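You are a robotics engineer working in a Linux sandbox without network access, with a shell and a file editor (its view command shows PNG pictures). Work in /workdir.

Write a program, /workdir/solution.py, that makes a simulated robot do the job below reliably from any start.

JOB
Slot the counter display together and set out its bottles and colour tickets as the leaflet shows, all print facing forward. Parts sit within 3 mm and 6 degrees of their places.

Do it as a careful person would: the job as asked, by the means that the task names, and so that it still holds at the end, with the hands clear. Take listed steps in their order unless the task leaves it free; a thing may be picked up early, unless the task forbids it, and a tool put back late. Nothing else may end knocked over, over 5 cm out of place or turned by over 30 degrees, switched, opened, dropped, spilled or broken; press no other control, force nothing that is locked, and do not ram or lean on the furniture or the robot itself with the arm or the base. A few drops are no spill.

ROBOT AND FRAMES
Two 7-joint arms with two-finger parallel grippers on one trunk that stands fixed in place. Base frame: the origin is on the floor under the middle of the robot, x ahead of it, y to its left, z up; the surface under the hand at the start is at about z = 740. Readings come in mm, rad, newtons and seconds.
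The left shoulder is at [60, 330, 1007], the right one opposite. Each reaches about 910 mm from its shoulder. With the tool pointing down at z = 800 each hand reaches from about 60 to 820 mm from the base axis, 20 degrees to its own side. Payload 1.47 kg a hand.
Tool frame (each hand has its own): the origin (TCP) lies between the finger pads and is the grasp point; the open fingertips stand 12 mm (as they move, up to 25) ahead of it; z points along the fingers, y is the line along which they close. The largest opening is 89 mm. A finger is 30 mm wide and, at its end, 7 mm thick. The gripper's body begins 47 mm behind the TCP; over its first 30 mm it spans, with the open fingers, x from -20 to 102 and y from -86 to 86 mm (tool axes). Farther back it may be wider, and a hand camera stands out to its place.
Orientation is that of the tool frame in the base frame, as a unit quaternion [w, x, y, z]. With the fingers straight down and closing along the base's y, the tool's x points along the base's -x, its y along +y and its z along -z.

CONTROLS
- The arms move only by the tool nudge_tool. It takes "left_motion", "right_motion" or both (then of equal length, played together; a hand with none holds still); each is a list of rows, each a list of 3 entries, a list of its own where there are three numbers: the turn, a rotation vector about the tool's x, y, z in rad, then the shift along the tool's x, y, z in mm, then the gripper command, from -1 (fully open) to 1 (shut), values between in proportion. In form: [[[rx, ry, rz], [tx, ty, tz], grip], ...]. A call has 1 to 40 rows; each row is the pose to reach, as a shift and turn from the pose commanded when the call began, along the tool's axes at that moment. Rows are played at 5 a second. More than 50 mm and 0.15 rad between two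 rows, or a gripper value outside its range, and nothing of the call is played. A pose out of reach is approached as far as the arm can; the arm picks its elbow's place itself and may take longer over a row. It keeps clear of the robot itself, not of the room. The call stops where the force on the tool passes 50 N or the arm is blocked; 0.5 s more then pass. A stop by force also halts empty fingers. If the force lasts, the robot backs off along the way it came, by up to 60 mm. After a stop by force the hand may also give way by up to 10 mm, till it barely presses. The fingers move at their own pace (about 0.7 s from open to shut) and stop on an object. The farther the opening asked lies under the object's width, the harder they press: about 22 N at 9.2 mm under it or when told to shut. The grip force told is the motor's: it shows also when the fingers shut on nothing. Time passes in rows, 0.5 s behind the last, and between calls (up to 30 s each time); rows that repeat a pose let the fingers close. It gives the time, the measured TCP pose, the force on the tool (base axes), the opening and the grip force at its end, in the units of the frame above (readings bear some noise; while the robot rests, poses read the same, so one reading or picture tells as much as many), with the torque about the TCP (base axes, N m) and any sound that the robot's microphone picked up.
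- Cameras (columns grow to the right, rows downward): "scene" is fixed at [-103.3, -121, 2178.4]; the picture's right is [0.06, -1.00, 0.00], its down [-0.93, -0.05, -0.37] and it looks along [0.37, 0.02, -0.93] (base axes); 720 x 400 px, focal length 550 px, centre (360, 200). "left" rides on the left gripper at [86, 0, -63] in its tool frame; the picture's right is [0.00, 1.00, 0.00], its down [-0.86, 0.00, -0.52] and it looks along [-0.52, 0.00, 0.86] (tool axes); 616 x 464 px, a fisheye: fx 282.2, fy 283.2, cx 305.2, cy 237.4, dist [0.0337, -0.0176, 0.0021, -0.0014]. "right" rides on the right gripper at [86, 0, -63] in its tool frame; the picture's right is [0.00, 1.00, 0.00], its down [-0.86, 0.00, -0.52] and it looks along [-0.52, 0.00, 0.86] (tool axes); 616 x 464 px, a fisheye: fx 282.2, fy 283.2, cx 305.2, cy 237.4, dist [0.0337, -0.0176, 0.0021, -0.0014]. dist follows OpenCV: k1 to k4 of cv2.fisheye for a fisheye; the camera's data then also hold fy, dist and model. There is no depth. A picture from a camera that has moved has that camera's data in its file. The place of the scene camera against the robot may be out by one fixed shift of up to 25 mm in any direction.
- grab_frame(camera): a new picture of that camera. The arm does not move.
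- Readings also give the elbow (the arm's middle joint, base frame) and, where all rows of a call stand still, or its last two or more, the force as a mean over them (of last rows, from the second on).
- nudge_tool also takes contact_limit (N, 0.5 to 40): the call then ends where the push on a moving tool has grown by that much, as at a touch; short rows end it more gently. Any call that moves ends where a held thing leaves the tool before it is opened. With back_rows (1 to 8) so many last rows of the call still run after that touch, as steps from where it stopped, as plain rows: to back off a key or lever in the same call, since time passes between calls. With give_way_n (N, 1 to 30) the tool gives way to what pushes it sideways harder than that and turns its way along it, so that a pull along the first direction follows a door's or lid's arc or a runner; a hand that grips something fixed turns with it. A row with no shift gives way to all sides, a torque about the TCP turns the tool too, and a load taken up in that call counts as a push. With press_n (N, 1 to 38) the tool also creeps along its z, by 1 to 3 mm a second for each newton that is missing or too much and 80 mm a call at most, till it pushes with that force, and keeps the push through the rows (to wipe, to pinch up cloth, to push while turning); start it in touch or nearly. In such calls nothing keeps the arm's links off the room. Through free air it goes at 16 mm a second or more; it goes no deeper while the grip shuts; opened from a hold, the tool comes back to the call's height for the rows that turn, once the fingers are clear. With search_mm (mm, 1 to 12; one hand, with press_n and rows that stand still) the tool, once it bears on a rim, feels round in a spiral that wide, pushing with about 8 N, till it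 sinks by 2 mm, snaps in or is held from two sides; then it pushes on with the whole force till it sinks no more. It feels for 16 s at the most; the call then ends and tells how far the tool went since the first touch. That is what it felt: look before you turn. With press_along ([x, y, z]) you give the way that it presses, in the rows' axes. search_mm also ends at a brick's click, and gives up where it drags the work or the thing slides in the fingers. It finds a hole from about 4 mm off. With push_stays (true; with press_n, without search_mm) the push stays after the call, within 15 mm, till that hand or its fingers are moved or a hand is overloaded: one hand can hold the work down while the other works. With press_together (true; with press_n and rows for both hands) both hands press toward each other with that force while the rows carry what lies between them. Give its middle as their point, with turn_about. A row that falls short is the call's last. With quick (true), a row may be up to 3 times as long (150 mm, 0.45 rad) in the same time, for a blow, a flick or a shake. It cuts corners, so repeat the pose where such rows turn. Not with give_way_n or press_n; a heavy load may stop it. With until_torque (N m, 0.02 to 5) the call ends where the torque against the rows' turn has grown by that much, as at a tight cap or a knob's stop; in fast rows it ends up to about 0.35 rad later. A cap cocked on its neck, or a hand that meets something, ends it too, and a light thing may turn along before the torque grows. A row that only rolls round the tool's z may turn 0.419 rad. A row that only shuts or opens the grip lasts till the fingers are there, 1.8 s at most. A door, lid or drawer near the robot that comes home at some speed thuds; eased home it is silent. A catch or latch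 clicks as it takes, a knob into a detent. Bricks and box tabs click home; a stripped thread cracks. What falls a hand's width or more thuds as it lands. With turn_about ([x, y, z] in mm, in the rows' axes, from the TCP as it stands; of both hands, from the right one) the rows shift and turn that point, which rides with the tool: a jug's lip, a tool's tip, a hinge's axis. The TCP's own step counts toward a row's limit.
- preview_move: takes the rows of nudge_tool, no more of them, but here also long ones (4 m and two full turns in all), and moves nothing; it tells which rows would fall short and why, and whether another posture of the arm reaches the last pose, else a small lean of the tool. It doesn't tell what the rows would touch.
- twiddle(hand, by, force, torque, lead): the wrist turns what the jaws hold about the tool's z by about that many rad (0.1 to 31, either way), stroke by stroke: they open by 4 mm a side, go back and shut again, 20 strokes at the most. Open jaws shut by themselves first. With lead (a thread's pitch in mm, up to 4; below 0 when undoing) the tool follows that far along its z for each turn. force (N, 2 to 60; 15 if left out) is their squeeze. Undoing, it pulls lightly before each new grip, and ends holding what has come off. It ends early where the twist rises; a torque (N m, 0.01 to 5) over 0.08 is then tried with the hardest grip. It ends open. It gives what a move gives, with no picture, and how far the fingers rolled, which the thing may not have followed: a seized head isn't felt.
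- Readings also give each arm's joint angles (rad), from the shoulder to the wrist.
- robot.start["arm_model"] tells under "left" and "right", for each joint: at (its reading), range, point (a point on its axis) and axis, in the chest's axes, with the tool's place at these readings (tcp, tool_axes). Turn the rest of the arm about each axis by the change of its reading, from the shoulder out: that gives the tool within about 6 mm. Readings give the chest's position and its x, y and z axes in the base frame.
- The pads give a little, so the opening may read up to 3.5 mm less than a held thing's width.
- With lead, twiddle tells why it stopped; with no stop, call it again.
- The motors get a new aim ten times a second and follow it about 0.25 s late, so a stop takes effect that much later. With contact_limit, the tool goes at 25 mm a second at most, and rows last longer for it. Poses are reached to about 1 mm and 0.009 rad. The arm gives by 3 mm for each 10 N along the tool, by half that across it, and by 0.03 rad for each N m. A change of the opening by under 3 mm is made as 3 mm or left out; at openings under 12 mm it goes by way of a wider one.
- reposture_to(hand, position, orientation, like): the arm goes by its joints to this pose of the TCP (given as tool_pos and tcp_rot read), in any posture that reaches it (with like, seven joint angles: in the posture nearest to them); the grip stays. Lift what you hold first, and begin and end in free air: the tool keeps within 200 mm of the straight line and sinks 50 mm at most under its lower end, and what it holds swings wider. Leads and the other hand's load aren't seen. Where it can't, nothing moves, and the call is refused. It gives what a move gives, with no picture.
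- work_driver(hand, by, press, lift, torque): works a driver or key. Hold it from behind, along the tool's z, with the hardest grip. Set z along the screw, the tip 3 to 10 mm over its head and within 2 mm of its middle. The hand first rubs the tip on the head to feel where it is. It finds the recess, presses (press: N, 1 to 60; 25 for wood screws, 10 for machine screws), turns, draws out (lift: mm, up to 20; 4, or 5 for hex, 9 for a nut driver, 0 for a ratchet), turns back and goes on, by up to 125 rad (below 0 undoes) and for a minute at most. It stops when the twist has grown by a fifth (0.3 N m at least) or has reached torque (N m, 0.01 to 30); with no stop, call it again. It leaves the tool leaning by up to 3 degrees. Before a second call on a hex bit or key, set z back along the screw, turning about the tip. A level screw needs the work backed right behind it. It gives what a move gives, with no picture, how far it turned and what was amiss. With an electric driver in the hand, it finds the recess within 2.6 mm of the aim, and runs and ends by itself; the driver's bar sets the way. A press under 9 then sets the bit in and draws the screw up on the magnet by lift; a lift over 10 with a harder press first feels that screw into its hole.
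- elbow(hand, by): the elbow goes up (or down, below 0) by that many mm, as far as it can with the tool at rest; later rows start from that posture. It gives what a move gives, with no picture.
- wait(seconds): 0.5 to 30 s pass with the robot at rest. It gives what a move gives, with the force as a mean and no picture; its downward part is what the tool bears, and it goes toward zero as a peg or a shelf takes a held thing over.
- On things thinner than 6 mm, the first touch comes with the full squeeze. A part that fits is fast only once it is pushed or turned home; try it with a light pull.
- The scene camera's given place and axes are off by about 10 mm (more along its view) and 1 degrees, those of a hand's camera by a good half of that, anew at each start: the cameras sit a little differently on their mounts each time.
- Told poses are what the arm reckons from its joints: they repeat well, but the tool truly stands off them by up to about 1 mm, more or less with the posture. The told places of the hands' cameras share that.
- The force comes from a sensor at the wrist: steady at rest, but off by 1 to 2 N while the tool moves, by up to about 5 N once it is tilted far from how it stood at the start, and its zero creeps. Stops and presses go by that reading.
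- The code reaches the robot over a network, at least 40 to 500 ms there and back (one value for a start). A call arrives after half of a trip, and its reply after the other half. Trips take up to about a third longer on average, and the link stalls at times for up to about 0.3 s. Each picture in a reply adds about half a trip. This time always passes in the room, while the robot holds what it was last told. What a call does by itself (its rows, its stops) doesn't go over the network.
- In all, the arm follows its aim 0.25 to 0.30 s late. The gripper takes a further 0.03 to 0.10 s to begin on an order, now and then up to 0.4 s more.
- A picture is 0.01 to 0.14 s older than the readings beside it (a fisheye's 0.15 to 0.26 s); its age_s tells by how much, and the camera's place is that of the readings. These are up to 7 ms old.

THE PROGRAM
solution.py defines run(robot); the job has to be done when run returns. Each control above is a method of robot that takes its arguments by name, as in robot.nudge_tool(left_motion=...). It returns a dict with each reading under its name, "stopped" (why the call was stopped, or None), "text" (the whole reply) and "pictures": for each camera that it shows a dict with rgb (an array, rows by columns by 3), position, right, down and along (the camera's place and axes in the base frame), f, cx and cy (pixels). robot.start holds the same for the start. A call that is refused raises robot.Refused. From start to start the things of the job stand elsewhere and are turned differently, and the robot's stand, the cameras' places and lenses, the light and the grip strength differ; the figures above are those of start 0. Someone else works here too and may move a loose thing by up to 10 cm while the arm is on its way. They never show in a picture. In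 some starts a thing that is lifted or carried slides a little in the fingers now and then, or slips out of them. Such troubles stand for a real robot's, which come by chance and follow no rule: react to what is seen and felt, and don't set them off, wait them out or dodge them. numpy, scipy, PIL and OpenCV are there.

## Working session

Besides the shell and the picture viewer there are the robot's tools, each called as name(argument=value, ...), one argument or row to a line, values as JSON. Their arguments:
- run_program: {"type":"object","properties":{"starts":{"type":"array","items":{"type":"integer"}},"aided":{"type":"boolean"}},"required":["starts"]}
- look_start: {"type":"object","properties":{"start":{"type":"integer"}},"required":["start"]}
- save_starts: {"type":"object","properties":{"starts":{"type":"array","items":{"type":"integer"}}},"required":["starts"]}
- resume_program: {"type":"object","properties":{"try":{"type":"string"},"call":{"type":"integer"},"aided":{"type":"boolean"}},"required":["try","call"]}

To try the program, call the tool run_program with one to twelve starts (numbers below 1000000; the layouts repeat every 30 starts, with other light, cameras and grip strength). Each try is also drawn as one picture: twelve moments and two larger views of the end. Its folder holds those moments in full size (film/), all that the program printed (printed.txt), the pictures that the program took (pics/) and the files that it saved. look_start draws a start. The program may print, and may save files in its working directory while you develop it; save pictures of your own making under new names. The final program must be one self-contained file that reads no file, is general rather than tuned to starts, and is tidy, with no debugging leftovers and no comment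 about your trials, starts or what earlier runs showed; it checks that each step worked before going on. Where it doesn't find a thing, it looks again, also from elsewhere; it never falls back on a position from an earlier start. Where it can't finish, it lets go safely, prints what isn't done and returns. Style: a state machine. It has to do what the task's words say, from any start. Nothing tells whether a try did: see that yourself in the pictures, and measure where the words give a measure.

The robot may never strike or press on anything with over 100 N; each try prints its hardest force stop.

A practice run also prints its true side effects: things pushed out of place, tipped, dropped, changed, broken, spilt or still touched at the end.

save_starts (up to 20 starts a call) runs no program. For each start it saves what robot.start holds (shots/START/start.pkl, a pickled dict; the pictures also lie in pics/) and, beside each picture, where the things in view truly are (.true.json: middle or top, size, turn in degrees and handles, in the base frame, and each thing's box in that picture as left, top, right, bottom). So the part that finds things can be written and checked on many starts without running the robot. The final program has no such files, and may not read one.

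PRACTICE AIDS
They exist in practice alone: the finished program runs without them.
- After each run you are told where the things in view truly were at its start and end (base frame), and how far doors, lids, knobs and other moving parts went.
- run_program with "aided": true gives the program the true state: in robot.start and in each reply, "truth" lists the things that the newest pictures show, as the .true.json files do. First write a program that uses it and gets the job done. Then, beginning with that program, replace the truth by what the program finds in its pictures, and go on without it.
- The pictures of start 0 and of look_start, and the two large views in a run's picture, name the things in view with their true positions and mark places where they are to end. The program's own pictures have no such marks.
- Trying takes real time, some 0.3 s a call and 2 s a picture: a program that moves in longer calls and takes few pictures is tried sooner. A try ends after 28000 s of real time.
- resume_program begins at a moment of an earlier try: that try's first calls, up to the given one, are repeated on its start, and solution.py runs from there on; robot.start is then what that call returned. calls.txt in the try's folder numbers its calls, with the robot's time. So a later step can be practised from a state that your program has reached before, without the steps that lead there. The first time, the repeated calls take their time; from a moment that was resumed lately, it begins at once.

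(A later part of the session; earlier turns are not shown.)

```bash
cd /workdir; cat src/c_arm.py src/d_plan.py
```

```text
# ---------------------------------------------------------------- the arms

class Trouble(Exception):
    """A step did not work as planned."""


DOWN = frame(axes=np.diag([-1., 1, -1]))
CAMERA_PLACE = np.array([86., 0, -63])
UPPER_ARM, FOREARM, STRETCH_LIMIT, ELBOW_PLAY = 297.7, 351.2, 645., 55.
TRAVEL_GAP, TRAVEL_STEP = 12., 32.
PALM = blocks((-22, 35, -54, 54, -80, -46), (-37, 37, -50, 50, -150, -80), (-58, -33, -25, 25, -118, -80),
              (73, 112, -14, 14, -97, -62), (35, 112, -12, 12, -160, -90), (-46, 46, -56, 46, -305, -150))


def attitude(yaw, lean=0.):
    """The tool pointing down, leaning about its closing axis (above 0 lifts the camera) and turned."""
    return turn('z', yaw) @ turn('y', lean) @ DOWN


def tip_length(opening):
    return np.sqrt(55 ** 2 - (opening / 2 - 9) ** 2) - 29.9


def hand_boxes(opening):
    """The hand in the tool's frame; the first four boxes are the fingers' ends."""
    half, tip = opening / 2, tip_length(opening)
    swing = np.arcsin((half - 9) / 55) + np.radians(28)
    wide, high = 36.5 + 51 * np.sin(swing), 51 * np.cos(swing) - 91
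    parts = [(15, half, half + 7, tip - 12, tip), (16, half, half + 12.5, tip - 38, tip - 12),
             (10, half + 2, half + 22, tip - 52, tip - 38), (16, half + 4, half + 33, -76, tip - 52),
             (8, 20, (half + 33 + wide) / 2, -80, (tip - 54 + high + 9) / 2), (8, 20, wide, -95, high + 8)]
    return joined(blocks(*[(-x, x, s * a, s * b, c, d) for x, a, b, c, d in parts for s in (-1, 1)]), PALM)


def line(start, end, step, spin=None):
    """Evenly spaced poses after start up to end; spin is the turn about the vertical on the way."""
    spin = wrapped(heading(end) - heading(start)) if spin is None else spin
    first, last = ((turn('z', -heading(pose)) @ pose)[:3, :3] for pose in (start, end))
    tilt, way = Rotation.from_matrix(first.T @ last).as_rotvec(), end[:3, 3] - start[:3, 3]
    count = int(max(np.linalg.norm(way) / step, (abs(np.radians(spin)) + np.linalg.norm(tilt)) / .11)) + 1
    return [frame(start[:3, 3] + way * s) @ turn('z', heading(start) + spin * s) @ frame(axes=first) @ screw(np.r_[0, 0, 0, tilt * s])
            for s in np.arange(1, count + 1) / count]


class Link:
    """The robot's controls, with the newest readings kept."""

    def __init__(self, robot):
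        self.robot, self.reading = robot, robot.start

    def call(self, control, **arguments):
        try:
            reply = getattr(self.robot, control)(**arguments)
        except self.robot.Refused as refusal:
            raise Trouble(f'{control} was refused: {refusal}')
        if 'left_tool_pos' in reply:
            self.reading = reply
        DEV.call(control, arguments, reply)  #DEV
        return reply


class Arm:
    """One arm: its readings, what it can reach, the room it takes up, and its moves."""

    def __init__(self, link, name):
        self.link, self.name, self.side = link, name, 1 if name == 'left' else -1
        self.model = {key: np.array(value) for key, value in link.robot.start['arm_model'][name].items()}
        self.chest = frame(link.reading['chest position'])
        self.shoulder = carried(self.chest, self.model['point'][0])
        self.camera = Camera(link.robot.start['pictures'][name])
        self.rest = frame(self.shoulder + [265, 0, 110]) @ attitude(180)
        self.asked_opening, self.asked_axes = 89., self.pose[:3, :3]
        self.load, self.grip, self.width = None, None, 0.

    def read(self, key):
        return self.link.reading[f'{self.name}_{key}']

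    @property
    def pose(self):
        w, x, y, z = self.read('tcp_rot')
        return frame(self.read('tool_pos'), Rotation.from_quat([x, y, z, w]).as_matrix())

    def joints(self, pose):
        """The arm with its elbow on top: the tool's root, the wrist, the elbow, and the forearm's two axes."""
        tool = pose[..., :3, 2]
        cuff = pose[..., :3, 3] - 247 * tool
        forearm = unit(cuff - self.shoulder) + [0, 0, .3]
        for _ in range(5):
            wrist = cuff - 76 * square_to(tool, forearm)
            along = unit(wrist - self.shoulder)
            span, up = dot(wrist - self.shoulder, along), square_to(along, np.array([0, 0, 1]))
            ahead = (span ** 2 + UPPER_ARM ** 2 - FOREARM ** 2) / (2 * span)
            height = np.sqrt(np.maximum(UPPER_ARM ** 2 - ahead ** 2, 0))
            slope = np.arctan2(height, span - ahead) + .2225
            forearm = along * np.cos(slope) - up * np.sin(slope)
        return cuff, wrist, self.shoulder + along * ahead + up * height, forearm, -along * np.sin(slope) - up * np.cos(slope)

    def posture(self, pose):
        """The arm's stretch, and the wrist's twist, bend and roll; the roll cannot pass 0 or 360 degrees."""
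        cuff, wrist, _, forearm, under = self.joints(pose)
        x, y, z = (pose[..., :3, k] for k in range(3))
        twist, bend = (np.arccos(np.clip(cosine, -1, 1)) for cosine in (dot(square_to(forearm, z), under), dot(forearm, z)))
        roll = np.arctan2(dot(wrist - cuff, y), dot(wrist - cuff, x)) % (2 * np.pi)
        return np.linalg.norm(wrist - self.shoulder, axis=-1), *(np.degrees(angle[..., 0]) for angle in (twist, bend, roll))

    def strain(self, pose):
        """How awkward a pose is; infinite where the arm cannot take it."""
        stretch, twist, bend, roll = self.posture(pose)
        slack = 180 - abs(roll - 180)
        possible = (stretch > 160) & (stretch < STRETCH_LIMIT) & (twist < 85) & (bend > 10) & (slack > 14)
        excesses = (stretch - 612) / 16, (260 - stretch) / 40, (twist - 45) / 20, (30 - bend) / 10, (40 - slack) / 14
        return np.where(possible, (np.maximum(excesses, 0) ** 2).sum(0), np.inf)[()]

    def bearing(self, point):
        return np.degrees(np.arctan2(point[1] - self.shoulder[1], point[0] - self.shoulder[0]))

    def eased(self, pose):
        """The pose, tilted toward the shoulder if that brings it into reach."""
        toward = self.bearing(pose[:3, 3])
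        for degrees in (0, 2, 4, 7, 10, 14, 18):
            tilted = frame(pose[:3, 3]) @ turn('z', toward) @ turn('y', -degrees) @ turn('z', -toward) @ frame(axes=pose[:3, :3])
            if self.posture(tilted)[0] < STRETCH_LIMIT - 3:
                return tilted
        return pose

    def boxes(self, pose=None, opening=None):
        """The hand and arm as they stand, or as they would stand at a pose."""
        if pose is None:
            pose, play, (elbow, wrist) = self.pose, 0, self.chain(self.read('joint angles'))[1][3:5]
        else:
            play, (wrist, elbow) = ELBOW_PLAY, self.joints(pose)[1:3]
        cuff, square = pose[:3, 3] - 247 * pose[:3, 2], np.cross(wrist - self.shoulder, elbow - self.shoulder)
        return joined(placed(pose, hand_boxes(self.read('opening') if opening is None else opening)),
                      bar(cuff, wrist, np.cross(cuff - wrist, pose[:3, 2]), 140, 92), bar(wrist, elbow, square, 125, 95),
                      bar(elbow, self.shoulder, square, 130 + 2 * play, 110))

    def gap(self, pose, obstacles, opening=None, some=slice(None)):
        """The room that the arm, or some of its boxes, and its load would have at a pose."""
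        load = [placed(pose @ inverse(self.grip), self.load.shape.boxes)] if self.load else []
        return clearance(joined(self.boxes(pose, opening)[some], *load), obstacles)

    def go(self, goal, obstacles, opening=None):
        """Goes to the goal if there is a clear way, and tells whether there was."""
        legs = self.route(goal, obstacles, max(self.read('opening'), opening or 0))
        if legs:
            self.asked_opening = opening or self.asked_opening
            self.follow(legs, obstacles)
        return bool(legs)

    def route(self, goal, obstacles, opening):
        """Legs of poses that lead to the goal clear of the obstacles, or None."""
        start = self.pose
        _, twist, bend, roll = self.posture(start)
        most_twist, least_bend, least_slack = max(92, twist + 3), min(8, bend - 2), min(12, 178 - abs(roll - 180))

        def gap(pose):
            return self.gap(pose, obstacles, opening)

        def leg(first, last, step=TRAVEL_STEP):
            """The straight way between two poses; it may be as tight as they are only near them."""
            spin = wrapped(heading(last) - heading(first))
            spin += 360 * round((self.posture(last)[3] - self.posture(first)[3] - spin) / 360)
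            poses = line(first, last, step, spin)
            stretch, twist, bend, roll = self.posture(np.array(poses))
            possible = (stretch > 155) & (stretch < STRETCH_LIMIT + 3) & (twist < most_twist) & (bend > least_bend)
            if not possible.all() or abs(roll - 180).max() > 180 - least_slack or abs(np.diff(roll)).max(initial=0) > 30:
                return None
            before, after = gap(first) - 2, gap(last) - 2
            clear = all(gap(pose) >= min(TRAVEL_GAP, before + k, after + len(poses) - k) for k, pose in enumerate(poses[:-1]))
            return poses if clear else None

        def exits(pose):
            """Chains of ever higher poses that lead away from a pose."""
            chains = [[pose]]
            for height in (30, 35, 40, 45, 50, 60):
                last = chains[-1][-1]
                higher = max((self.eased(shift(-back, 0, height) @ last) for back in (0, 12)), key=lambda pose: min(gap(pose), 16))
                if gap(higher) < min(TRAVEL_GAP, gap(last) - 1) or not leg(last, higher):
                    break
                chains.append(chains[-1] + [higher])
            return chains

        def stitched(up, vias, down):
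            stops = [up[-1], *vias, down[-1]]
            rise, fall = ([pose for a, b in zip(chain, chain[1:]) for pose in line(a, b, 20)] for chain in (up, down[::-1]))
            return [poses for poses in (rise, *map(leg, stops, stops[1:]), fall) if poses]

        ups, downs = ([chain for chain in chains if gap(chain[-1]) >= TRAVEL_GAP] or chains[-1:] for chains in map(exits, (start, goal)))
        pairs = sorted(itertools.product(ups, downs), key=lambda pair: len(pair[0] + pair[1]) + abs(pair[0][-1][2, 3] - pair[1][-1][2, 3]) / 60)
        for up, down in pairs[:16] + pairs[16:][-1:]:
            if leg(up[-1], down[-1]):
                return stitched(up, [], down)
        chance, outward, inward = np.random.default_rng(0), *([(chain, []) for chain in chains[::-2]] for chains in (ups, downs))
        for count in range(120):
            place = chance.dirichlet((1, 1, 1)) @ np.array([start, goal, self.rest])[:, :3, 3] + chance.normal(0, 30 + count, 3)
            via = frame((*place[:2], chance.uniform(930, 1200))) @ attitude(self.bearing(place) + chance.uniform(40, 320))
            if self.strain(via) < 3 and gap(via) >= TRAVEL_GAP:
                out = next(((up, vias + [via]) for up, vias in outward[:7] if leg((up + vias)[-1], via)), None)
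                back = next(((down, [via] + vias) for down, vias in inward[:7] if leg(via, (vias + down[-1:])[0])), None)
                if out and back:
                    return stitched(out[0], out[1] + back[1][1:], back[0])
                outward, inward = outward + [out] * bool(out), inward + [back] * bool(back)
        return None

    def play(self, poses, **options):
        """Sends poses as rows. Returns why the arm stopped early, or None."""
        while poses:
            origin = self.pose
            if apart(origin, frame(axes=self.asked_axes))[1] < .7:
                origin[:3, :3] = self.asked_axes
            rows = [unscrew(inverse(origin) @ pose) for pose in poses[:40]]
            rows = list(itertools.takewhile(lambda row: np.linalg.norm(row[3:]) < 1.9, rows))
            command = float(np.clip(1 - 2 * self.asked_opening / 89, -1, 1))
            motion = [[row[3:].tolist(), row[:3].tolist(), command] for row in rows]
            stopped = self.link.call('nudge_tool', **{f'{self.name}_motion': motion}, **options)['stopped']
            self.asked_axes = (self.pose if stopped else poses[len(rows) - 1])[:3, :3]
            if self.load:
                self.load.pose = self.pose @ inverse(self.grip)
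                if not self.holds():
                    raise Trouble(f'the {self.load.name} left the fingers')
            if stopped:
                return stopped
            distance, angle = apart(self.pose, poses[len(rows) - 1])
            if distance > 10 or angle > 2.5:
                return 'it fell short'
            poses = poses[len(rows):]
        return None

    def holds(self):
        return self.read('opening') > max(1.5, self.width - 6)

    def chain(self, angles):
        """The tool's pose, and a point and the axis of each joint, at some joint angles."""
        pose, points, axes = self.chest, [], []
        for point, axis, angle in zip(self.model['point'], self.model['axis'], angles - self.model['at']):
            points.append(carried(pose, point))
            axes.append(pose[:3, :3] @ axis)
            pose = pose @ frame(point) @ screw(np.r_[0, 0, 0, axis * angle]) @ frame(-point)
        return pose @ frame(self.model['tcp'], self.model['tool_axes'].T), np.array(points), np.array(axes)

    def nearer(self, angles, goal, free=np.ones(7)):
        """The least change of the free joints that brings the tool to the goal, to first order."""
        pose, points, axes = self.chain(angles)
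        miss = np.r_[(goal - pose)[:3, 3] / 300, unscrew(goal @ inverse(pose))[3:]]
        change = np.linalg.pinv(np.hstack([np.cross(axes, pose[:3, 3] - points) / 300, axes]) * free[:, None], .003).T @ miss
        return angles + change / max(1, abs(change).max() / .4)

    def swing(self, angles):
        """How far the elbow has left its place on top; at 1 it has used up its play."""
        pose, points, _ = self.chain(angles)
        return max(np.linalg.norm(self.joints(pose)[2] - points[3]) / ELBOW_PLAY, abs(angles[2]))

    def follow(self, legs, obstacles):
        """Plays legs through free air, stopping to set the elbow upright before it swings out."""
        for poses in legs:
            while poses:
                angles, count = np.array(self.read('joint angles')), 0
                if self.swing(angles) > .6 and self.gap(self.pose, obstacles, some=slice(-2)) > 20:
                    self.straighten(frame(self.pose[:3, 3], self.asked_axes))
                    angles = np.array(self.read('joint angles'))
                most = max(.85, self.swing(angles) + .2)
                while count < len(poses) and (not count or self.swing(angles) < most):
                    angles, count = self.nearer(self.nearer(angles, poses[count]), poses[count]), count + 1
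                stopped, poses = self.play(poses[:count]), poses[count:]
                if stopped:
                    raise Trouble(f'the {self.name} arm did not get through: {stopped}')

    def feel(self, goal, force, step=2.):
        """Moves gently toward the goal. Returns whether something was met."""
        return self.play(line(self.pose, goal, step), contact_limit=force) is not None

    def settle(self, goal):
        """Goes to the goal with a fading wobble, which keeps the wrist's joints from sticking short of it."""
        wobble = [goal @ screw(np.r_[0, 0, 0, .6 * size, .6 * size, size]) for size in (.024, -.018, .013, -.009, .006, -.003, 0)]
        if self.play(line(self.pose, goal, 10) + wobble):
            raise Trouble(f'the {self.name} hand met something')

    def set_fingers(self, opening, pose=None):
        self.asked_opening = opening
        self.play([frame(self.pose[:3, 3], self.asked_axes) if pose is None else pose] * 4)

    def straighten(self, pose):
        """Goes to a pose in free air by the joints, so that the elbow ends up on top."""
        _, _, bend, roll = self.posture(pose)
        like = np.radians([-self.side * self.bearing(self.joints(pose)[1]), -15, 0, 115, 0, bend, self.side * (roll - 180)])
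        for _ in range(14):
            like = self.nearer(like, pose, np.arange(7) != 2)
        x, y, z, w = Rotation.from_matrix(pose[:3, :3]).as_quat().tolist()
        try:
            self.link.call('reposture_to', hand=self.name, position=pose[:3, 3].tolist(), orientation=[w, x, y, z], like=like.tolist())
        except Trouble:
            self.link.call('elbow', hand=self.name, by=300)
        self.asked_axes = self.pose[:3, :3]


# ---------------------------------------------------------------- places and grasps

class Place:
    """Where a thing goes: its seat in the base's frame, and the things that take it there.

    stages are the heights over the seat at which it has to find its way into something, each with
    the direction in which it can miss: 'x', 'y' or 'xy'. entries are the points of the two side
    panels that it meets first.
    """

    def __init__(self, thing, seat, stages, takers=(), entry=None, final=True):
        self.thing, self.seat, self.stages, self.takers, self.entry, self.final = thing, seat, stages, takers, entry, final
        self.depth, self.tries = stages[0][0] if stages else 0, 0

    def goal(self, base):
        """The seat as the takers stand now."""
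        nominal = base.pose @ self.seat
        if self.entry:
            left, right = (carried(inverse(nominal) @ panel.pose, self.entry) for panel in self.takers)
            middle = (left + right) / 2
            yaw = np.degrees(np.arctan2(right[0] - left[0], left[1] - right[1]))
            return nominal @ shift(middle[0], middle[1], middle[2] - self.depth) @ turn('z', yaw)
        if self.takers and self.takers[0].kind == 'tier':
            pockets = carried(self.takers[0].pose, [(0, y, 12 - POCKET_DEPTH) for y in COLUMNS])
            nominal[:3, 3] = pockets[np.linalg.norm(pockets - nominal[:3, 3], axis=1).argmin()]
        return nominal

    def misfit(self, base):
        """How far the thing is from its seat, in mm and in degrees."""
        off = inverse(base.pose @ self.seat) @ self.thing.pose
        period = 360 / len(spins(self.thing))
        twist = abs((heading(off) + period / 2) % period - period / 2) if period > 90 else 0
        middle = np.array([0, 0, self.thing.shape.height / 2])
        return np.linalg.norm(carried(off, middle) - middle), max(twist, np.degrees(np.arccos(min(1, off[2, 2]))))


class Grasp:
    """A way to move a thing: the arm, the tool's pose on the thing, and the poses at both ends."""

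    def __init__(self, arm, grip, width, opening, tilt, spin):
        self.arm, self.grip, self.width, self.opening, self.tilt, self.spin = arm, grip, width, opening, tilt, spin
        self.cost = np.inf

    def taking(self, thing):
        return thing.pose @ self.grip @ turn('x', self.tilt)

    def giving(self, goal):
        return goal @ turn('z', self.spin) @ self.grip


def pinch(point, yaw, lean, width):
    """The tool's pose with the pads on the vertical through point, their lowest corner level with it."""
    pose = attitude(yaw, lean)
    along = -np.clip(lean, -45, 45) / 5
    corner = min((pose[:3, :3] @ [x - along, 0, 0])[2] for x in (-15, 15))
    return frame(np.array(point, float) - [0, 0, corner]) @ pose @ shift(-along, 0, -tip_length(width))


def hold_cost(thing, grip, width):
    """How badly the pads hold a plate: little of it between them, or its weight far to one side."""
    pads = np.array([(x, 0, tip_length(width) - z) for x in around(12, 6) for z in np.arange(3, 38, 6)])
    touching = carried(grip, pads)
    touching = touching[inside(touching, thing.shape.boxes)]
    if len(touching) < 9 or clearance(placed(grip, hand_boxes(width)[8:]), thing.shape.boxes) < 4:
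        return np.inf
    lever = np.linalg.norm((touching.mean(0) - thing.shape.middle)[:2])
    return (len(pads) / len(touching) - 1) + (lever / 40) ** 2


def grips(thing):
    """Yields (cost, tool's pose on the thing, width there, opening to come and go with)."""
    height, leans = thing.shape.height, (0, 10, -10, 20, -20, 30, -30, 40, 50, 60, 72, 85)
    if thing.kind in ('panel', 'strip'):
        if thing.kind == 'panel':
            width, yaws, points = 6, (0, 180), [(x, 0, z) for x in (-2, 10, 22) for z in (46, 58)]
        else:
            bites = {32: (26, 22), 44: (32, 25), 160: (40, 55, 28)}[round(height)]
            width, yaws, points = 4, (90, 270), [(0, y, height - bite) for y in around(75, 15) for bite in bites]
        for point, yaw, lean in itertools.product(points, yaws, leans):
            grip = pinch(point, yaw, lean, width)
            yield hold_cost(thing, grip, width) + (lean / 30) ** 2, grip, width, width + (22 if height > 150 else 14)
    elif thing.kind == 'tier':
        inner = np.sqrt({'cream': 17, 'gold': 19.5}[thing.colour] ** 2 - 15 ** 2)
        for side, y, yaw in itertools.product((-1, 1), COLUMNS, (90, 270)):
            yield (y / 50) ** 2, pinch((side * (25 + inner) / 2, y, 12.8 - POCKET_DEPTH), yaw, 0, 25 - inner), 25 - inner, 33 - inner
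    elif thing.kind == 'ticket':
        for x, (yaw, lean) in itertools.product((-3, -8), ((0, -8), (0, -14), (0, -22), (180, 30), (180, 40))):
            yield (lean / 25) ** 2 + (x / 8) ** 2, pinch((x, 0, TICKET_DEPTH + 3.5), yaw, lean, 34), 34, 42
    elif thing.pose[2, 2] > .7:
        for yaw, lean in itertools.product(range(0, 360, 15), (0, 12, -12, 22, -22, 32, 42, 52)):
            grip = pinch((0, 0, height - CAP_HEIGHT), yaw, lean, 2 * CAP_RADIUS)
            yield ((lean - 12) / 30) ** 2, grip, 2 * CAP_RADIUS, 2 * CAP_RADIUS + 16
    else:
        up = np.degrees(np.arctan2(thing.pose[2, 1], thing.pose[2, 0]))
        for share, (yaw, sign), lean in itertools.product((.55, .65), ((0, 1), (180, -1)), (45, 55, 65, 73, 80, 88)):
            past = (11 - 15 * np.cos(np.radians(lean))) / np.sin(np.radians(lean))
            grip = shift(0, 0, share * height) @ attitude(up + yaw, sign * lean) @ shift(0, 0, past - tip_length(thing.diameter))
            yield (lean / 60) ** 2 + 1 - share, grip, thing.diameter, thing.diameter + 18


def spins(thing):
    """Turns about its own upright that leave a thing looking the same."""
    return {'bottle': range(0, 360, 15), 'tier': (0, 180)}.get(thing.kind, (0,))


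def perch(arm, pose, height, obstacles, opening, gap):
    """A pose about height over another, a little to the front if need be, with room all round; or None."""
    for back, more in ((0, 0), (18, 0), (0, 25), (18, 25), (0, 60), (0, 110)):
        there = arm.eased(shift(-back, 0, height + more) @ pose)
        if arm.strain(there) < np.inf and arm.gap(there, obstacles, opening) >= gap:
            return there
    return None


def plan_grasp(arms, thing, goal, depth, obstacles, skip=0):
    """The least awkward grasp that is in reach and has room, both at the thing and at its goal."""
    known = {}

    def remembered(function, arm, pose, *more):
        key = function, arm, pose.round(1).tobytes(), more
        if key not in known:
            known[key] = function(arm, pose, *more)
        return known[key]

    def reach(arm, pose, lift):
        return max(arm.strain(pose), arm.strain(raised(pose, lift))) + (max(0, -arm.side * pose[1, 3]) / 130) ** 2

    def tightness(arm, pose, opening):
        around_it = joined(obstacles, *[grown(other.boxes(other.rest), 30) for other in arms if other is not arm])
        gap = min(clearance(arm.boxes(raised(pose, height), opening), around_it) for height in (0, 16, 34))
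        return np.inf if gap < -2.5 or not arm.strain(arm.eased(raised(pose, 50))) < np.inf else (max(0, 7 - gap) / 2) ** 2

    options, tilts = [], {'strip': (0, 2, -2, 4, -4), 'tier': (0, 3, -3, 6, -6, 10, -10)}.get(thing.kind, (0,))
    for (cost, grip, width, opening), arm in itertools.product([g for g in grips(thing) if g[0] < np.inf], arms):
        take, tilt = min((reach(arm, Grasp(arm, grip, width, opening, tilt, 0).taking(thing), 14) / 2 + abs(tilt) / 2, tilt) for tilt in tilts)
        for spin in spins(thing) if take < np.inf else ():
            grasp = Grasp(arm, grip, width, opening, tilt, spin)
            swing = abs(wrapped(heading(grasp.giving(goal)) - heading(grasp.taking(thing))))
            options.append((cost + take + remembered(reach, arm, grasp.giving(goal), depth + 18) + swing / 150, grasp))
    best = []
    for cost, grasp in sorted(options, key=lambda option: option[0]):
        if cost == np.inf or len(best) > skip and cost >= best[skip][0]:
            break
        cost += remembered(tightness, grasp.arm, grasp.giving(goal), grasp.width + 5)
        cost += remembered(tightness, grasp.arm, grasp.taking(thing), grasp.opening) if cost < np.inf else 0
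        if cost < np.inf:
            grasp.cost = cost
            best = sorted(best + [(cost, grasp)], key=lambda option: option[0])
    DEV.note('plan', thing.name, len(options), [(round(c, 1), g.arm.name, g.grip[:3, 3].round().tolist(), round(heading(g.taking(thing))), round(heading(g.giving(goal))), round(apart(attitude(heading(g.grip)), g.grip)[1]), g.tilt) for c, g in best[:1]])  #DEV
    return best[min(skip, len(best) - 1)][1] if best else None


def viewpoints(arm, focus, azimuth, slope, distance, roll=None):
    """Tool poses whose camera sees the focus, best first: looking along azimuth, slope degrees down."""
    wish = carried(turn('z', azimuth) @ turn('y', slope), (1, 0, 0))
    roll, leeway, options = (arm.posture(arm.pose)[3], 150, []) if roll is None else (roll, 12, [])
    for yaw, lean in itertools.product(range(0, 360, 15), (-48, -36, -24, -12, 0, 15, 30, 45, 60)):
        pose = attitude(yaw, lean)
        for aside, dip in itertools.product((0, -22, 22), (-15, 3)):
            ray = carried(pose @ turn('y', dip) @ turn('x', aside), (0, 0, 1))
            off = np.degrees(np.arccos(min(1, ray @ wish)))
            for scale in (1, 1.25, 1.55, 1.95) if off < 42 else ():
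                there = frame(focus - ray * distance * scale - pose[:3, :3] @ CAMERA_PLACE) @ pose
                options.append(((off / 14) ** 2 + (aside / 30) ** 2 + .4 * (dip > 0) + 4 * (scale - 1), there))
    costs, poses = map(np.array, zip(*options))
    costs += 2.5 * arm.strain(poses) + abs(arm.posture(poses)[3] - roll) / leeway
    return poses[costs.argsort()[:np.isfinite(costs).sum()]]
```

```bash
cd /workdir; sed -n 1,290p src/e_job.py
```

```text
# ---------------------------------------------------------------- the job

# How far off a thing may be before it is fitted: shifts and turns in its own frame.
FIXED = np.array([.01, .01, .01, 1e-5, 1e-5, 1e-5])
LOOSE = np.array([4, 4, 4, .04, .04, .04])
RESTING = {'panel': (4, 1.5, .7, .04, .004, .01), 'strip': (1.5, 4, .7, .003, .04, .006),
           'tier': (5, 5, 1.5, .01, .005, .04), 'bottle': (5, 5, 1, .006, .006, .001),
           'ticket': (1.5, 4, .7, .01, .08, .04), 'lying': (1.5, 5, 5, .1, .03, .001)}
SEATED = {'panel': (.6, .6, .4, .025, .002, .005), 'tier': (.6, 1.5, .6, .003, .01, .004)}
HELD = np.array([4, .5, 4, .006, .05, .005])
MOST_TRIES, SEAT_PLAY = 7, 1.7


def probes(ways):
    """Offsets (x, y) to try when a thing does not go in."""
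    steps = [(0, 0)]
    for size in (.7, 1.4, 2.1):
        steps += [(s * size, 0) for s in (1, -1) if 'x' in ways] + [(0, s * size) for s in (1, -1) if 'y' in ways]
        steps += [(s * size * .8, t * size * .8) for s in (1, -1) for t in (1, -1) if ways == 'xy' and size < 1]
    return np.array(steps + [(3, 0), (-3, 0)] * (ways == 'x'))


class Job:
    """The state machine: each state is a method that returns the next state."""

    def __init__(self, robot):
        self.link = Link(robot)
        self.left, self.right = self.arms = Arm(self.link, 'left'), Arm(self.link, 'right')
        self.base = Thing('base', 'base', base_shape(), 'white')
        self.things, self.places = [], []
        self.place, self.grasp, self.origin, self.target = None, None, None, None
        self.troubles, self.reviews = 0, 0
        panels = [self.add(Thing(f'{name} side panel', 'panel', panel_shape(), 'teal'), (PANEL_X, y, -12), [(12, 'xy')])
                  for name, y in (('left', SIDE), ('right', -SIDE))]
        for name, height, colour, x, top, notch in (
                ('middle rail', 32, 'green', -20.5, 46, 30), ('rear rail', 32, 'green', 39.5, 82, 66),
                ('front sign', 44, 'pink', -70, 46, 30), ('header sign', 160, 'pink', 66.5, 142, 113)):
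            self.add(Thing(name, 'strip', strip_shape(height, colour), colour), (PANEL_X + x, 0, notch - 28),
                     [(top - notch + 16, 'y'), (top - notch, 'x')], panels, (x, 0, top))
        self.sign, self.header = self.things[-2:]
        tiers = {colour: self.add(Thing(f'{colour} tier', 'tier', tier_shape(colour), colour), (PANEL_X + x, 0, step - 12),
                                  [(18, 'xy')], panels, (x, 0, step + 18))
                 for colour, x, step in (('cream', -37.5, 46), ('gold', 22.5, 82))}
        for size, radius, height, tier, x, z in (('tall', 18.5, 127, 'gold', 22.5, 82), ('small', 16, 104, 'cream', -37.5, 46)):
            for colour, y in zip(ORDER, COLUMNS):
                self.add(Thing(f'{size} {colour} bottle', 'bottle', bottle_shape(radius, height, colour), colour, 2 * radius),
                         (PANEL_X + x, y, z - POCKET_DEPTH), [(POCKET_DEPTH, 'xy')], [tiers[tier]])
        for colour, y in zip(ORDER, COLUMNS):
            self.add(Thing(f'{colour} ticket', 'ticket', ticket_shape(colour), colour), (TICKET_X, y, -TICKET_DEPTH),
                     [(TICKET_DEPTH, 'xy')])

    def add(self, thing, seat, *more):
        self.things.append(thing)
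        self.places.append(Place(thing, shift(*seat), *more))
        return thing

    def run(self, state):
        while state:
            DEV.state(self, state)  #DEV
            try:
                state = state()
            except Trouble as trouble:
                DEV.note('TROUBLE', trouble)  #DEV
                self.troubles += 1
                state = self.recover if self.troubles < 60 else self.stop

    # ---- the room

    def other(self, arm):
        return self.right if arm is self.left else self.left

    def solids(self, *but):
        """The things of the kit that are known, and their holders."""
        things = [thing.boxes() for thing in [self.base, *self.things] if thing.pose is not None and thing not in but]
        return joined(*things, placed(self.base.pose, HOLDERS))

    def obstacles(self, *but):
        """What a hand must keep clear of; the unknown counts as filled."""
        if self.base.pose is None:
            return blocks((150, 1200, -900, 900, 700, 1010), (-900, 1200, -900, -520, 0, 1600))
        room, held = [MAT, TABLE, WALL, LEAFLET, CLOTH], [arm.load for arm in self.arms]
        if any(thing.pose is None and thing.kind == 'bottle' for thing in self.things) and self.place is None:
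            room.append(blocks((-247, 450, -678, 680, TABLE_Z, 125)))
        if self.header.pose is None:
            room.append(blocks((-40, 130, 140, 440, TABLE_Z, 145)))
        return joined(self.solids(*but, *held), placed(self.base.pose, joined(*room)))

    def body(self, arm):
        return joined(arm.boxes(), *([arm.load.boxes()] if arm.load else []))

    def surroundings(self, arm, margin=20):
        return joined(self.obstacles(), grown(self.body(self.other(arm)), margin))

    def travel(self, arm, goal, opening=None):
        """Takes a hand to a pose, sending the other one home if it is free and in the way."""
        if not arm.go(goal, self.surroundings(arm), opening):
            if not self.other(arm).load:
                self.go_home(self.other(arm))
            if not arm.go(goal, self.surroundings(arm, 10), opening):
                raise Trouble(f'the {arm.name} hand has no clear way')

    def go_home(self, arm):
        if apart(arm.pose, arm.rest)[0] > 10 and not arm.go(arm.rest, self.surroundings(arm, 5)):
            raise Trouble(f'the {arm.name} hand has no clear way back')

    # ---- looking

    def snap(self, *arms):
        self.link.call('wait', seconds=.5)
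        robot = joined(*[arm.boxes() for arm in self.arms])
        views = [View(self.link.call('grab_frame', camera=arm.name)['pictures'][arm.name], arm.camera, robot) for arm in arms]
        DEV.views(views)  #DEV
        return views

    def look(self, arm, focus, azimuth, slope, distance, roll=None):
        """A picture of the focus from about the wished direction, in a list that is empty if there is no way there."""
        obstacles, blockers, tried = self.surroundings(arm), self.other(arm).boxes()[12:], 0
        for pose in viewpoints(arm, focus, azimuth, slope, distance, roll)[:400]:
            if arm.gap(pose, obstacles) >= 22 and not hidden(carried(pose, CAMERA_PLACE), np.array([focus]), blockers)[0]:
                if arm.go(pose, obstacles):
                    return self.snap(arm)
                tried += 1
                if tried > 5:
                    break
        return []

    def tour(self, arm, sights):
        """Pictures of points of the base's frame, each given with its direction and distance."""
        self.go_home(self.other(arm))
        return [view for point, *how in sights for view in self.look(arm, carried(self.base.pose, point), *how)]

    def ground(self, xs, ys):
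        """Points of a grid in the base's frame, each on whatever is there to lie on."""
        points = lattice(np.eye(4), xs, ys)[:, :3, 3] + [0, 0, TABLE_Z]
        for boxes, height in ((MAT, MAT_Z), (self.base.shape.boxes, 0)):
            points[inside(points * [1, 1, 0] + boxes[0, 0] * [0, 0, 1], boxes), 2] = height
        return points

    def scattered(self, thing, views, step, attitudes):
        """Poses all over the table in which the thing would show its colour."""
        points = self.ground(np.arange(-245, 300, step), np.arange(-660, 560, step))
        middle = carried(attitudes[0], thing.shape.middle)
        points = points[tinted(views, thing.colour, carried(self.base.pose, points + [0, 0, middle[2]]))]
        poses = np.tile(np.array(attitudes)[:, None], (1, len(points), 1, 1))
        poses[..., :3, 3] += points
        return self.base.pose @ poses.reshape(-1, 4, 4)

    def guesses(self, thing, views):
        """Yields sets of poses that the thing may have, with their coarseness and their doubt."""
        doubt = RESTING[thing.kind]
        if thing.kind == 'bottle':
            yield self.scattered(thing, views, 4, [np.eye(4)]), 3.5, doubt
            lying = shift(0, 0, thing.diameter / 2) @ turn('y', 90) @ shift(0, 0, -thing.shape.height / 2)
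            yield self.scattered(thing, views, 6, [turn('z', yaw) @ lying for yaw in range(0, 360, 12)]), 5, RESTING['lying']
        elif thing.kind == 'tier':
            yield self.scattered(thing, views, 7, [turn('z', yaw) for yaw in range(-90, 90, 4)]), 6, doubt
        else:
            holders, xs, ys, attitudes = {
                'panel': (PANEL_HOLDERS, around(30, 3), [0], [turn('x', lean) for lean in (-4, -2, 0, 2, 4)]),
                'strip': (STRIP_HOLDERS, [0], around(36, 3), [turn('y', lean) for lean in (-5, -3, -1.5, 0, 1.5, 3, 5)]),
                'ticket': (TICKET_HOLDERS, [0], around(8, 2), [turn('y', lean) for lean in (-6, 0, 6)])}[thing.kind]
            taken = [other.pose[:3, 3] for other in self.things if other.pose is not None and other.kind == thing.kind]
            for holder in (self.base.pose @ holder for holder in holders):
                if not any((abs(carried(inverse(holder), foot)) < (max(xs) + 8, max(ys) + 8, 8)).all() for foot in taken):
                    yield lattice(holder, xs, ys, attitudes), 2, doubt

    def best_fit(self, thing, views, seeds, doubts, pivot=None):
        """Fits the thing from each seed, and leaves it at the best. Returns the share of outline found."""
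        results, start = [], {other: other.pose for other in doubts}
        for seed in seeds:
            for other, pose in {**start, thing: seed}.items():
                other.pose = pose
            pivots = None if pivot is None else {thing: seed @ pivot}
            share, count = fit(views, doubts, self.solids, pivots=pivots)[thing]
            results.append((share * count / (count + 8) - .06 * bool(results), {other: other.pose for other in doubts}, [view.error for view in views]))
        share, poses, errors = max(results, key=lambda result: result[0], default=(0, start, []))
        for other, pose in poses.items():
            other.pose = pose
        for view, error in zip(views, errors):
            view.error = error
        return share

    def locate(self, thing, views):
        """Searches the views for a thing whose place is not known."""
        found = []
        for poses, depth, doubt in self.guesses(thing, views):
            thing.pose, others = None, self.solids(thing)
            seeds = likeliest(views, thing, poses, depth, others, 3 if depth > 2 else 1)
            seeds = [seed for seed in seeds if clearance(placed(seed, thing.shape.core), others) > -5]
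            found.append((self.best_fit(thing, views, seeds, {thing: np.array(doubt)}), thing.pose))
            thing.pose = None
            if found[-1][0] > .68:
                break
        share, pose = max(found, key=lambda result: result[0], default=(0, None))
        thing.pose = pose if share > .42 else None
        DEV.found(self, thing, [round(f[0], 2) for f in found])  #DEV

    def confirm(self, thing, views):
        """Measures again a thing that should be where it was. Returns the share of outline found."""
        doubt = np.array(RESTING[thing.kind if thing.pose[2, 2] > .7 else 'lying'], float)
        if abs(carried(inverse(self.base.pose), thing.pose[:3, 3])[2] - MAT_Z) > 4 and thing.kind != 'bottle':
            doubt = np.maximum(doubt, LOOSE / 2)
        return self.best_fit(thing, views, [thing.pose], {thing: doubt})

    def anchors(self):
        """The base and the things that take the present one: they tie the views to the display."""
        return {self.base: FIXED, **{taker: np.array(SEATED[taker.kind]) for taker in self.place.takers}}

    # ---- states: getting ready

    def raise_arms(self):
        for arm in self.arms:
            arm.asked_opening = 30
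            arm.play(line(arm.pose, raised(arm.pose, max(0, arm.rest[2, 3] - arm.pose[2, 3])), 20))
        for arm in self.arms:
            arm.straighten(arm.rest)
        return self.find_base

    def find_base(self):
        for arm, x, y in ((self.left, 580, 50), (self.right, 580, 50), (self.left, 480, 150), (self.right, 680, -100)):
            focus = np.array([x, y, 766.])
            views = self.look(arm, focus, arm.bearing(focus), 62, 420)
            poses = lattice(frame(focus), around(220, 10), around(260, 10), [turn('z', yaw) for yaw in around(18, 6)])
            results = []
            for seed in likeliest(views, self.base, poses, 9, joined(), 3) if views else ():
                self.base.pose = seed
                doubts = {self.base: np.array([15, 15, 6, .004, .004, .08])}
                results.append((fit(views, doubts, lambda thing: joined(), (12, 8, 5, 3, 2))[self.base][0], self.base.pose))
            share, pose = max(results, key=lambda result: result[0], default=(0, None))
            DEV.note('base', [round(r[0], 2) for r in results])  #DEV
            self.base.pose = pose if share > .5 else None
            if self.base.pose is not None:
                return self.survey
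            self.go_home(arm)
        print('the base was not found')
        return self.stop

    def survey(self):
        """Calibrates both cameras on the base, and finds every part."""
        close, wide = [], []
        for arm, sights in ((self.left, [((-160, 0, 0), -20, 52, 260), ((-60, 290, 0), 0, 52, 320), ((0, 290, 0), -30, 78, 340)]),
                            (self.right, [((-140, -60, 0), 30, 55, 280), ((20, -200, 50), 50, 45, 300),
                                          ((-90, -280, 20), 10, 80, 340), ((-20, -430, 0), -10, 68, 340)])):
            bearing = arm.bearing(self.base.pose[:3, 3])
            close += self.tour(arm, [((0, 0, 0), bearing, slope, distance, 180 - arm.side * roll) for slope, distance, roll in
                                     ((72, 270, -90), (55, 260, -10), (80, 300, 70), (55, 250, 130))])
            wide += self.tour(arm, sights)
        doubts = {self.base: np.array([8, 8, 5, .002, .002, .02])}
        share, _ = fit(close + wide, doubts, lambda thing: joined(), (14, 9, 6, 4), mounts=True)[self.base]
        fit(close + wide, doubts, lambda thing: joined(), (3, 2), mounts=True)
        for thing in self.things:
            self.locate(thing, wide)
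        share, _ = fit(close + wide, doubts, self.solids, (2.5, 2), mounts=True)[self.base]
        DEV.calibrated(self, share, close, wide)  #DEV
        if share < .6:
            raise Trouble('the cameras do not agree on the base')
        return self.search

    def search(self):
        """Looks for what is missing, from further places each time."""
        right = [((-90, -280, 20), 10, 78, 340), ((-30, -450, 0), -10, 70, 330), ((-120, -60, 0), 30, 62, 300)]
        left = [((-90, 280, 0), 0, 75, 340), ((40, 300, 0), -10, 58, 320), ((-120, 40, 0), -30, 62, 300)]
        far = [((200, 250, 0), -10, 60, 300), ((180, 0, 0), -30, 62, 320), ((60, 480, 0), 20, 65, 320)]
        views = []
        rounds = [(self.right, right), (self.left, left), (self.left, far), (self.right, [((150, -150, 0), 20, 65, 320), ((0, 0, 0), 40, 70, 320)])]
        missing = [thing for thing in self.things if thing.pose is None and not thing.given_up]
        if missing and missing[0].kind in ('strip', 'tier'):
            rounds = rounds[1:3] + rounds[::3]
        for arm, sights in rounds:
            if missing:
                views = views[-3:] + self.tour(arm, sights)
            for thing in missing:
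                self.locate(thing, views)
            missing = [thing for thing in missing if thing.pose is None]
        for thing in missing:
            print(f'the {thing.name} was not found')
            thing.given_up = True
        return self.choose

    # ---- states: one thing

    def choose(self):
        """Takes up the next step of the leaflet, or what has to come before it."""
        todo = [place for place in self.places if not place.thing.done and not place.thing.given_up
                and all(taker.done for taker in place.takers)]
        if not todo:
            return self.review
        if todo[0].thing.pose is None:
```

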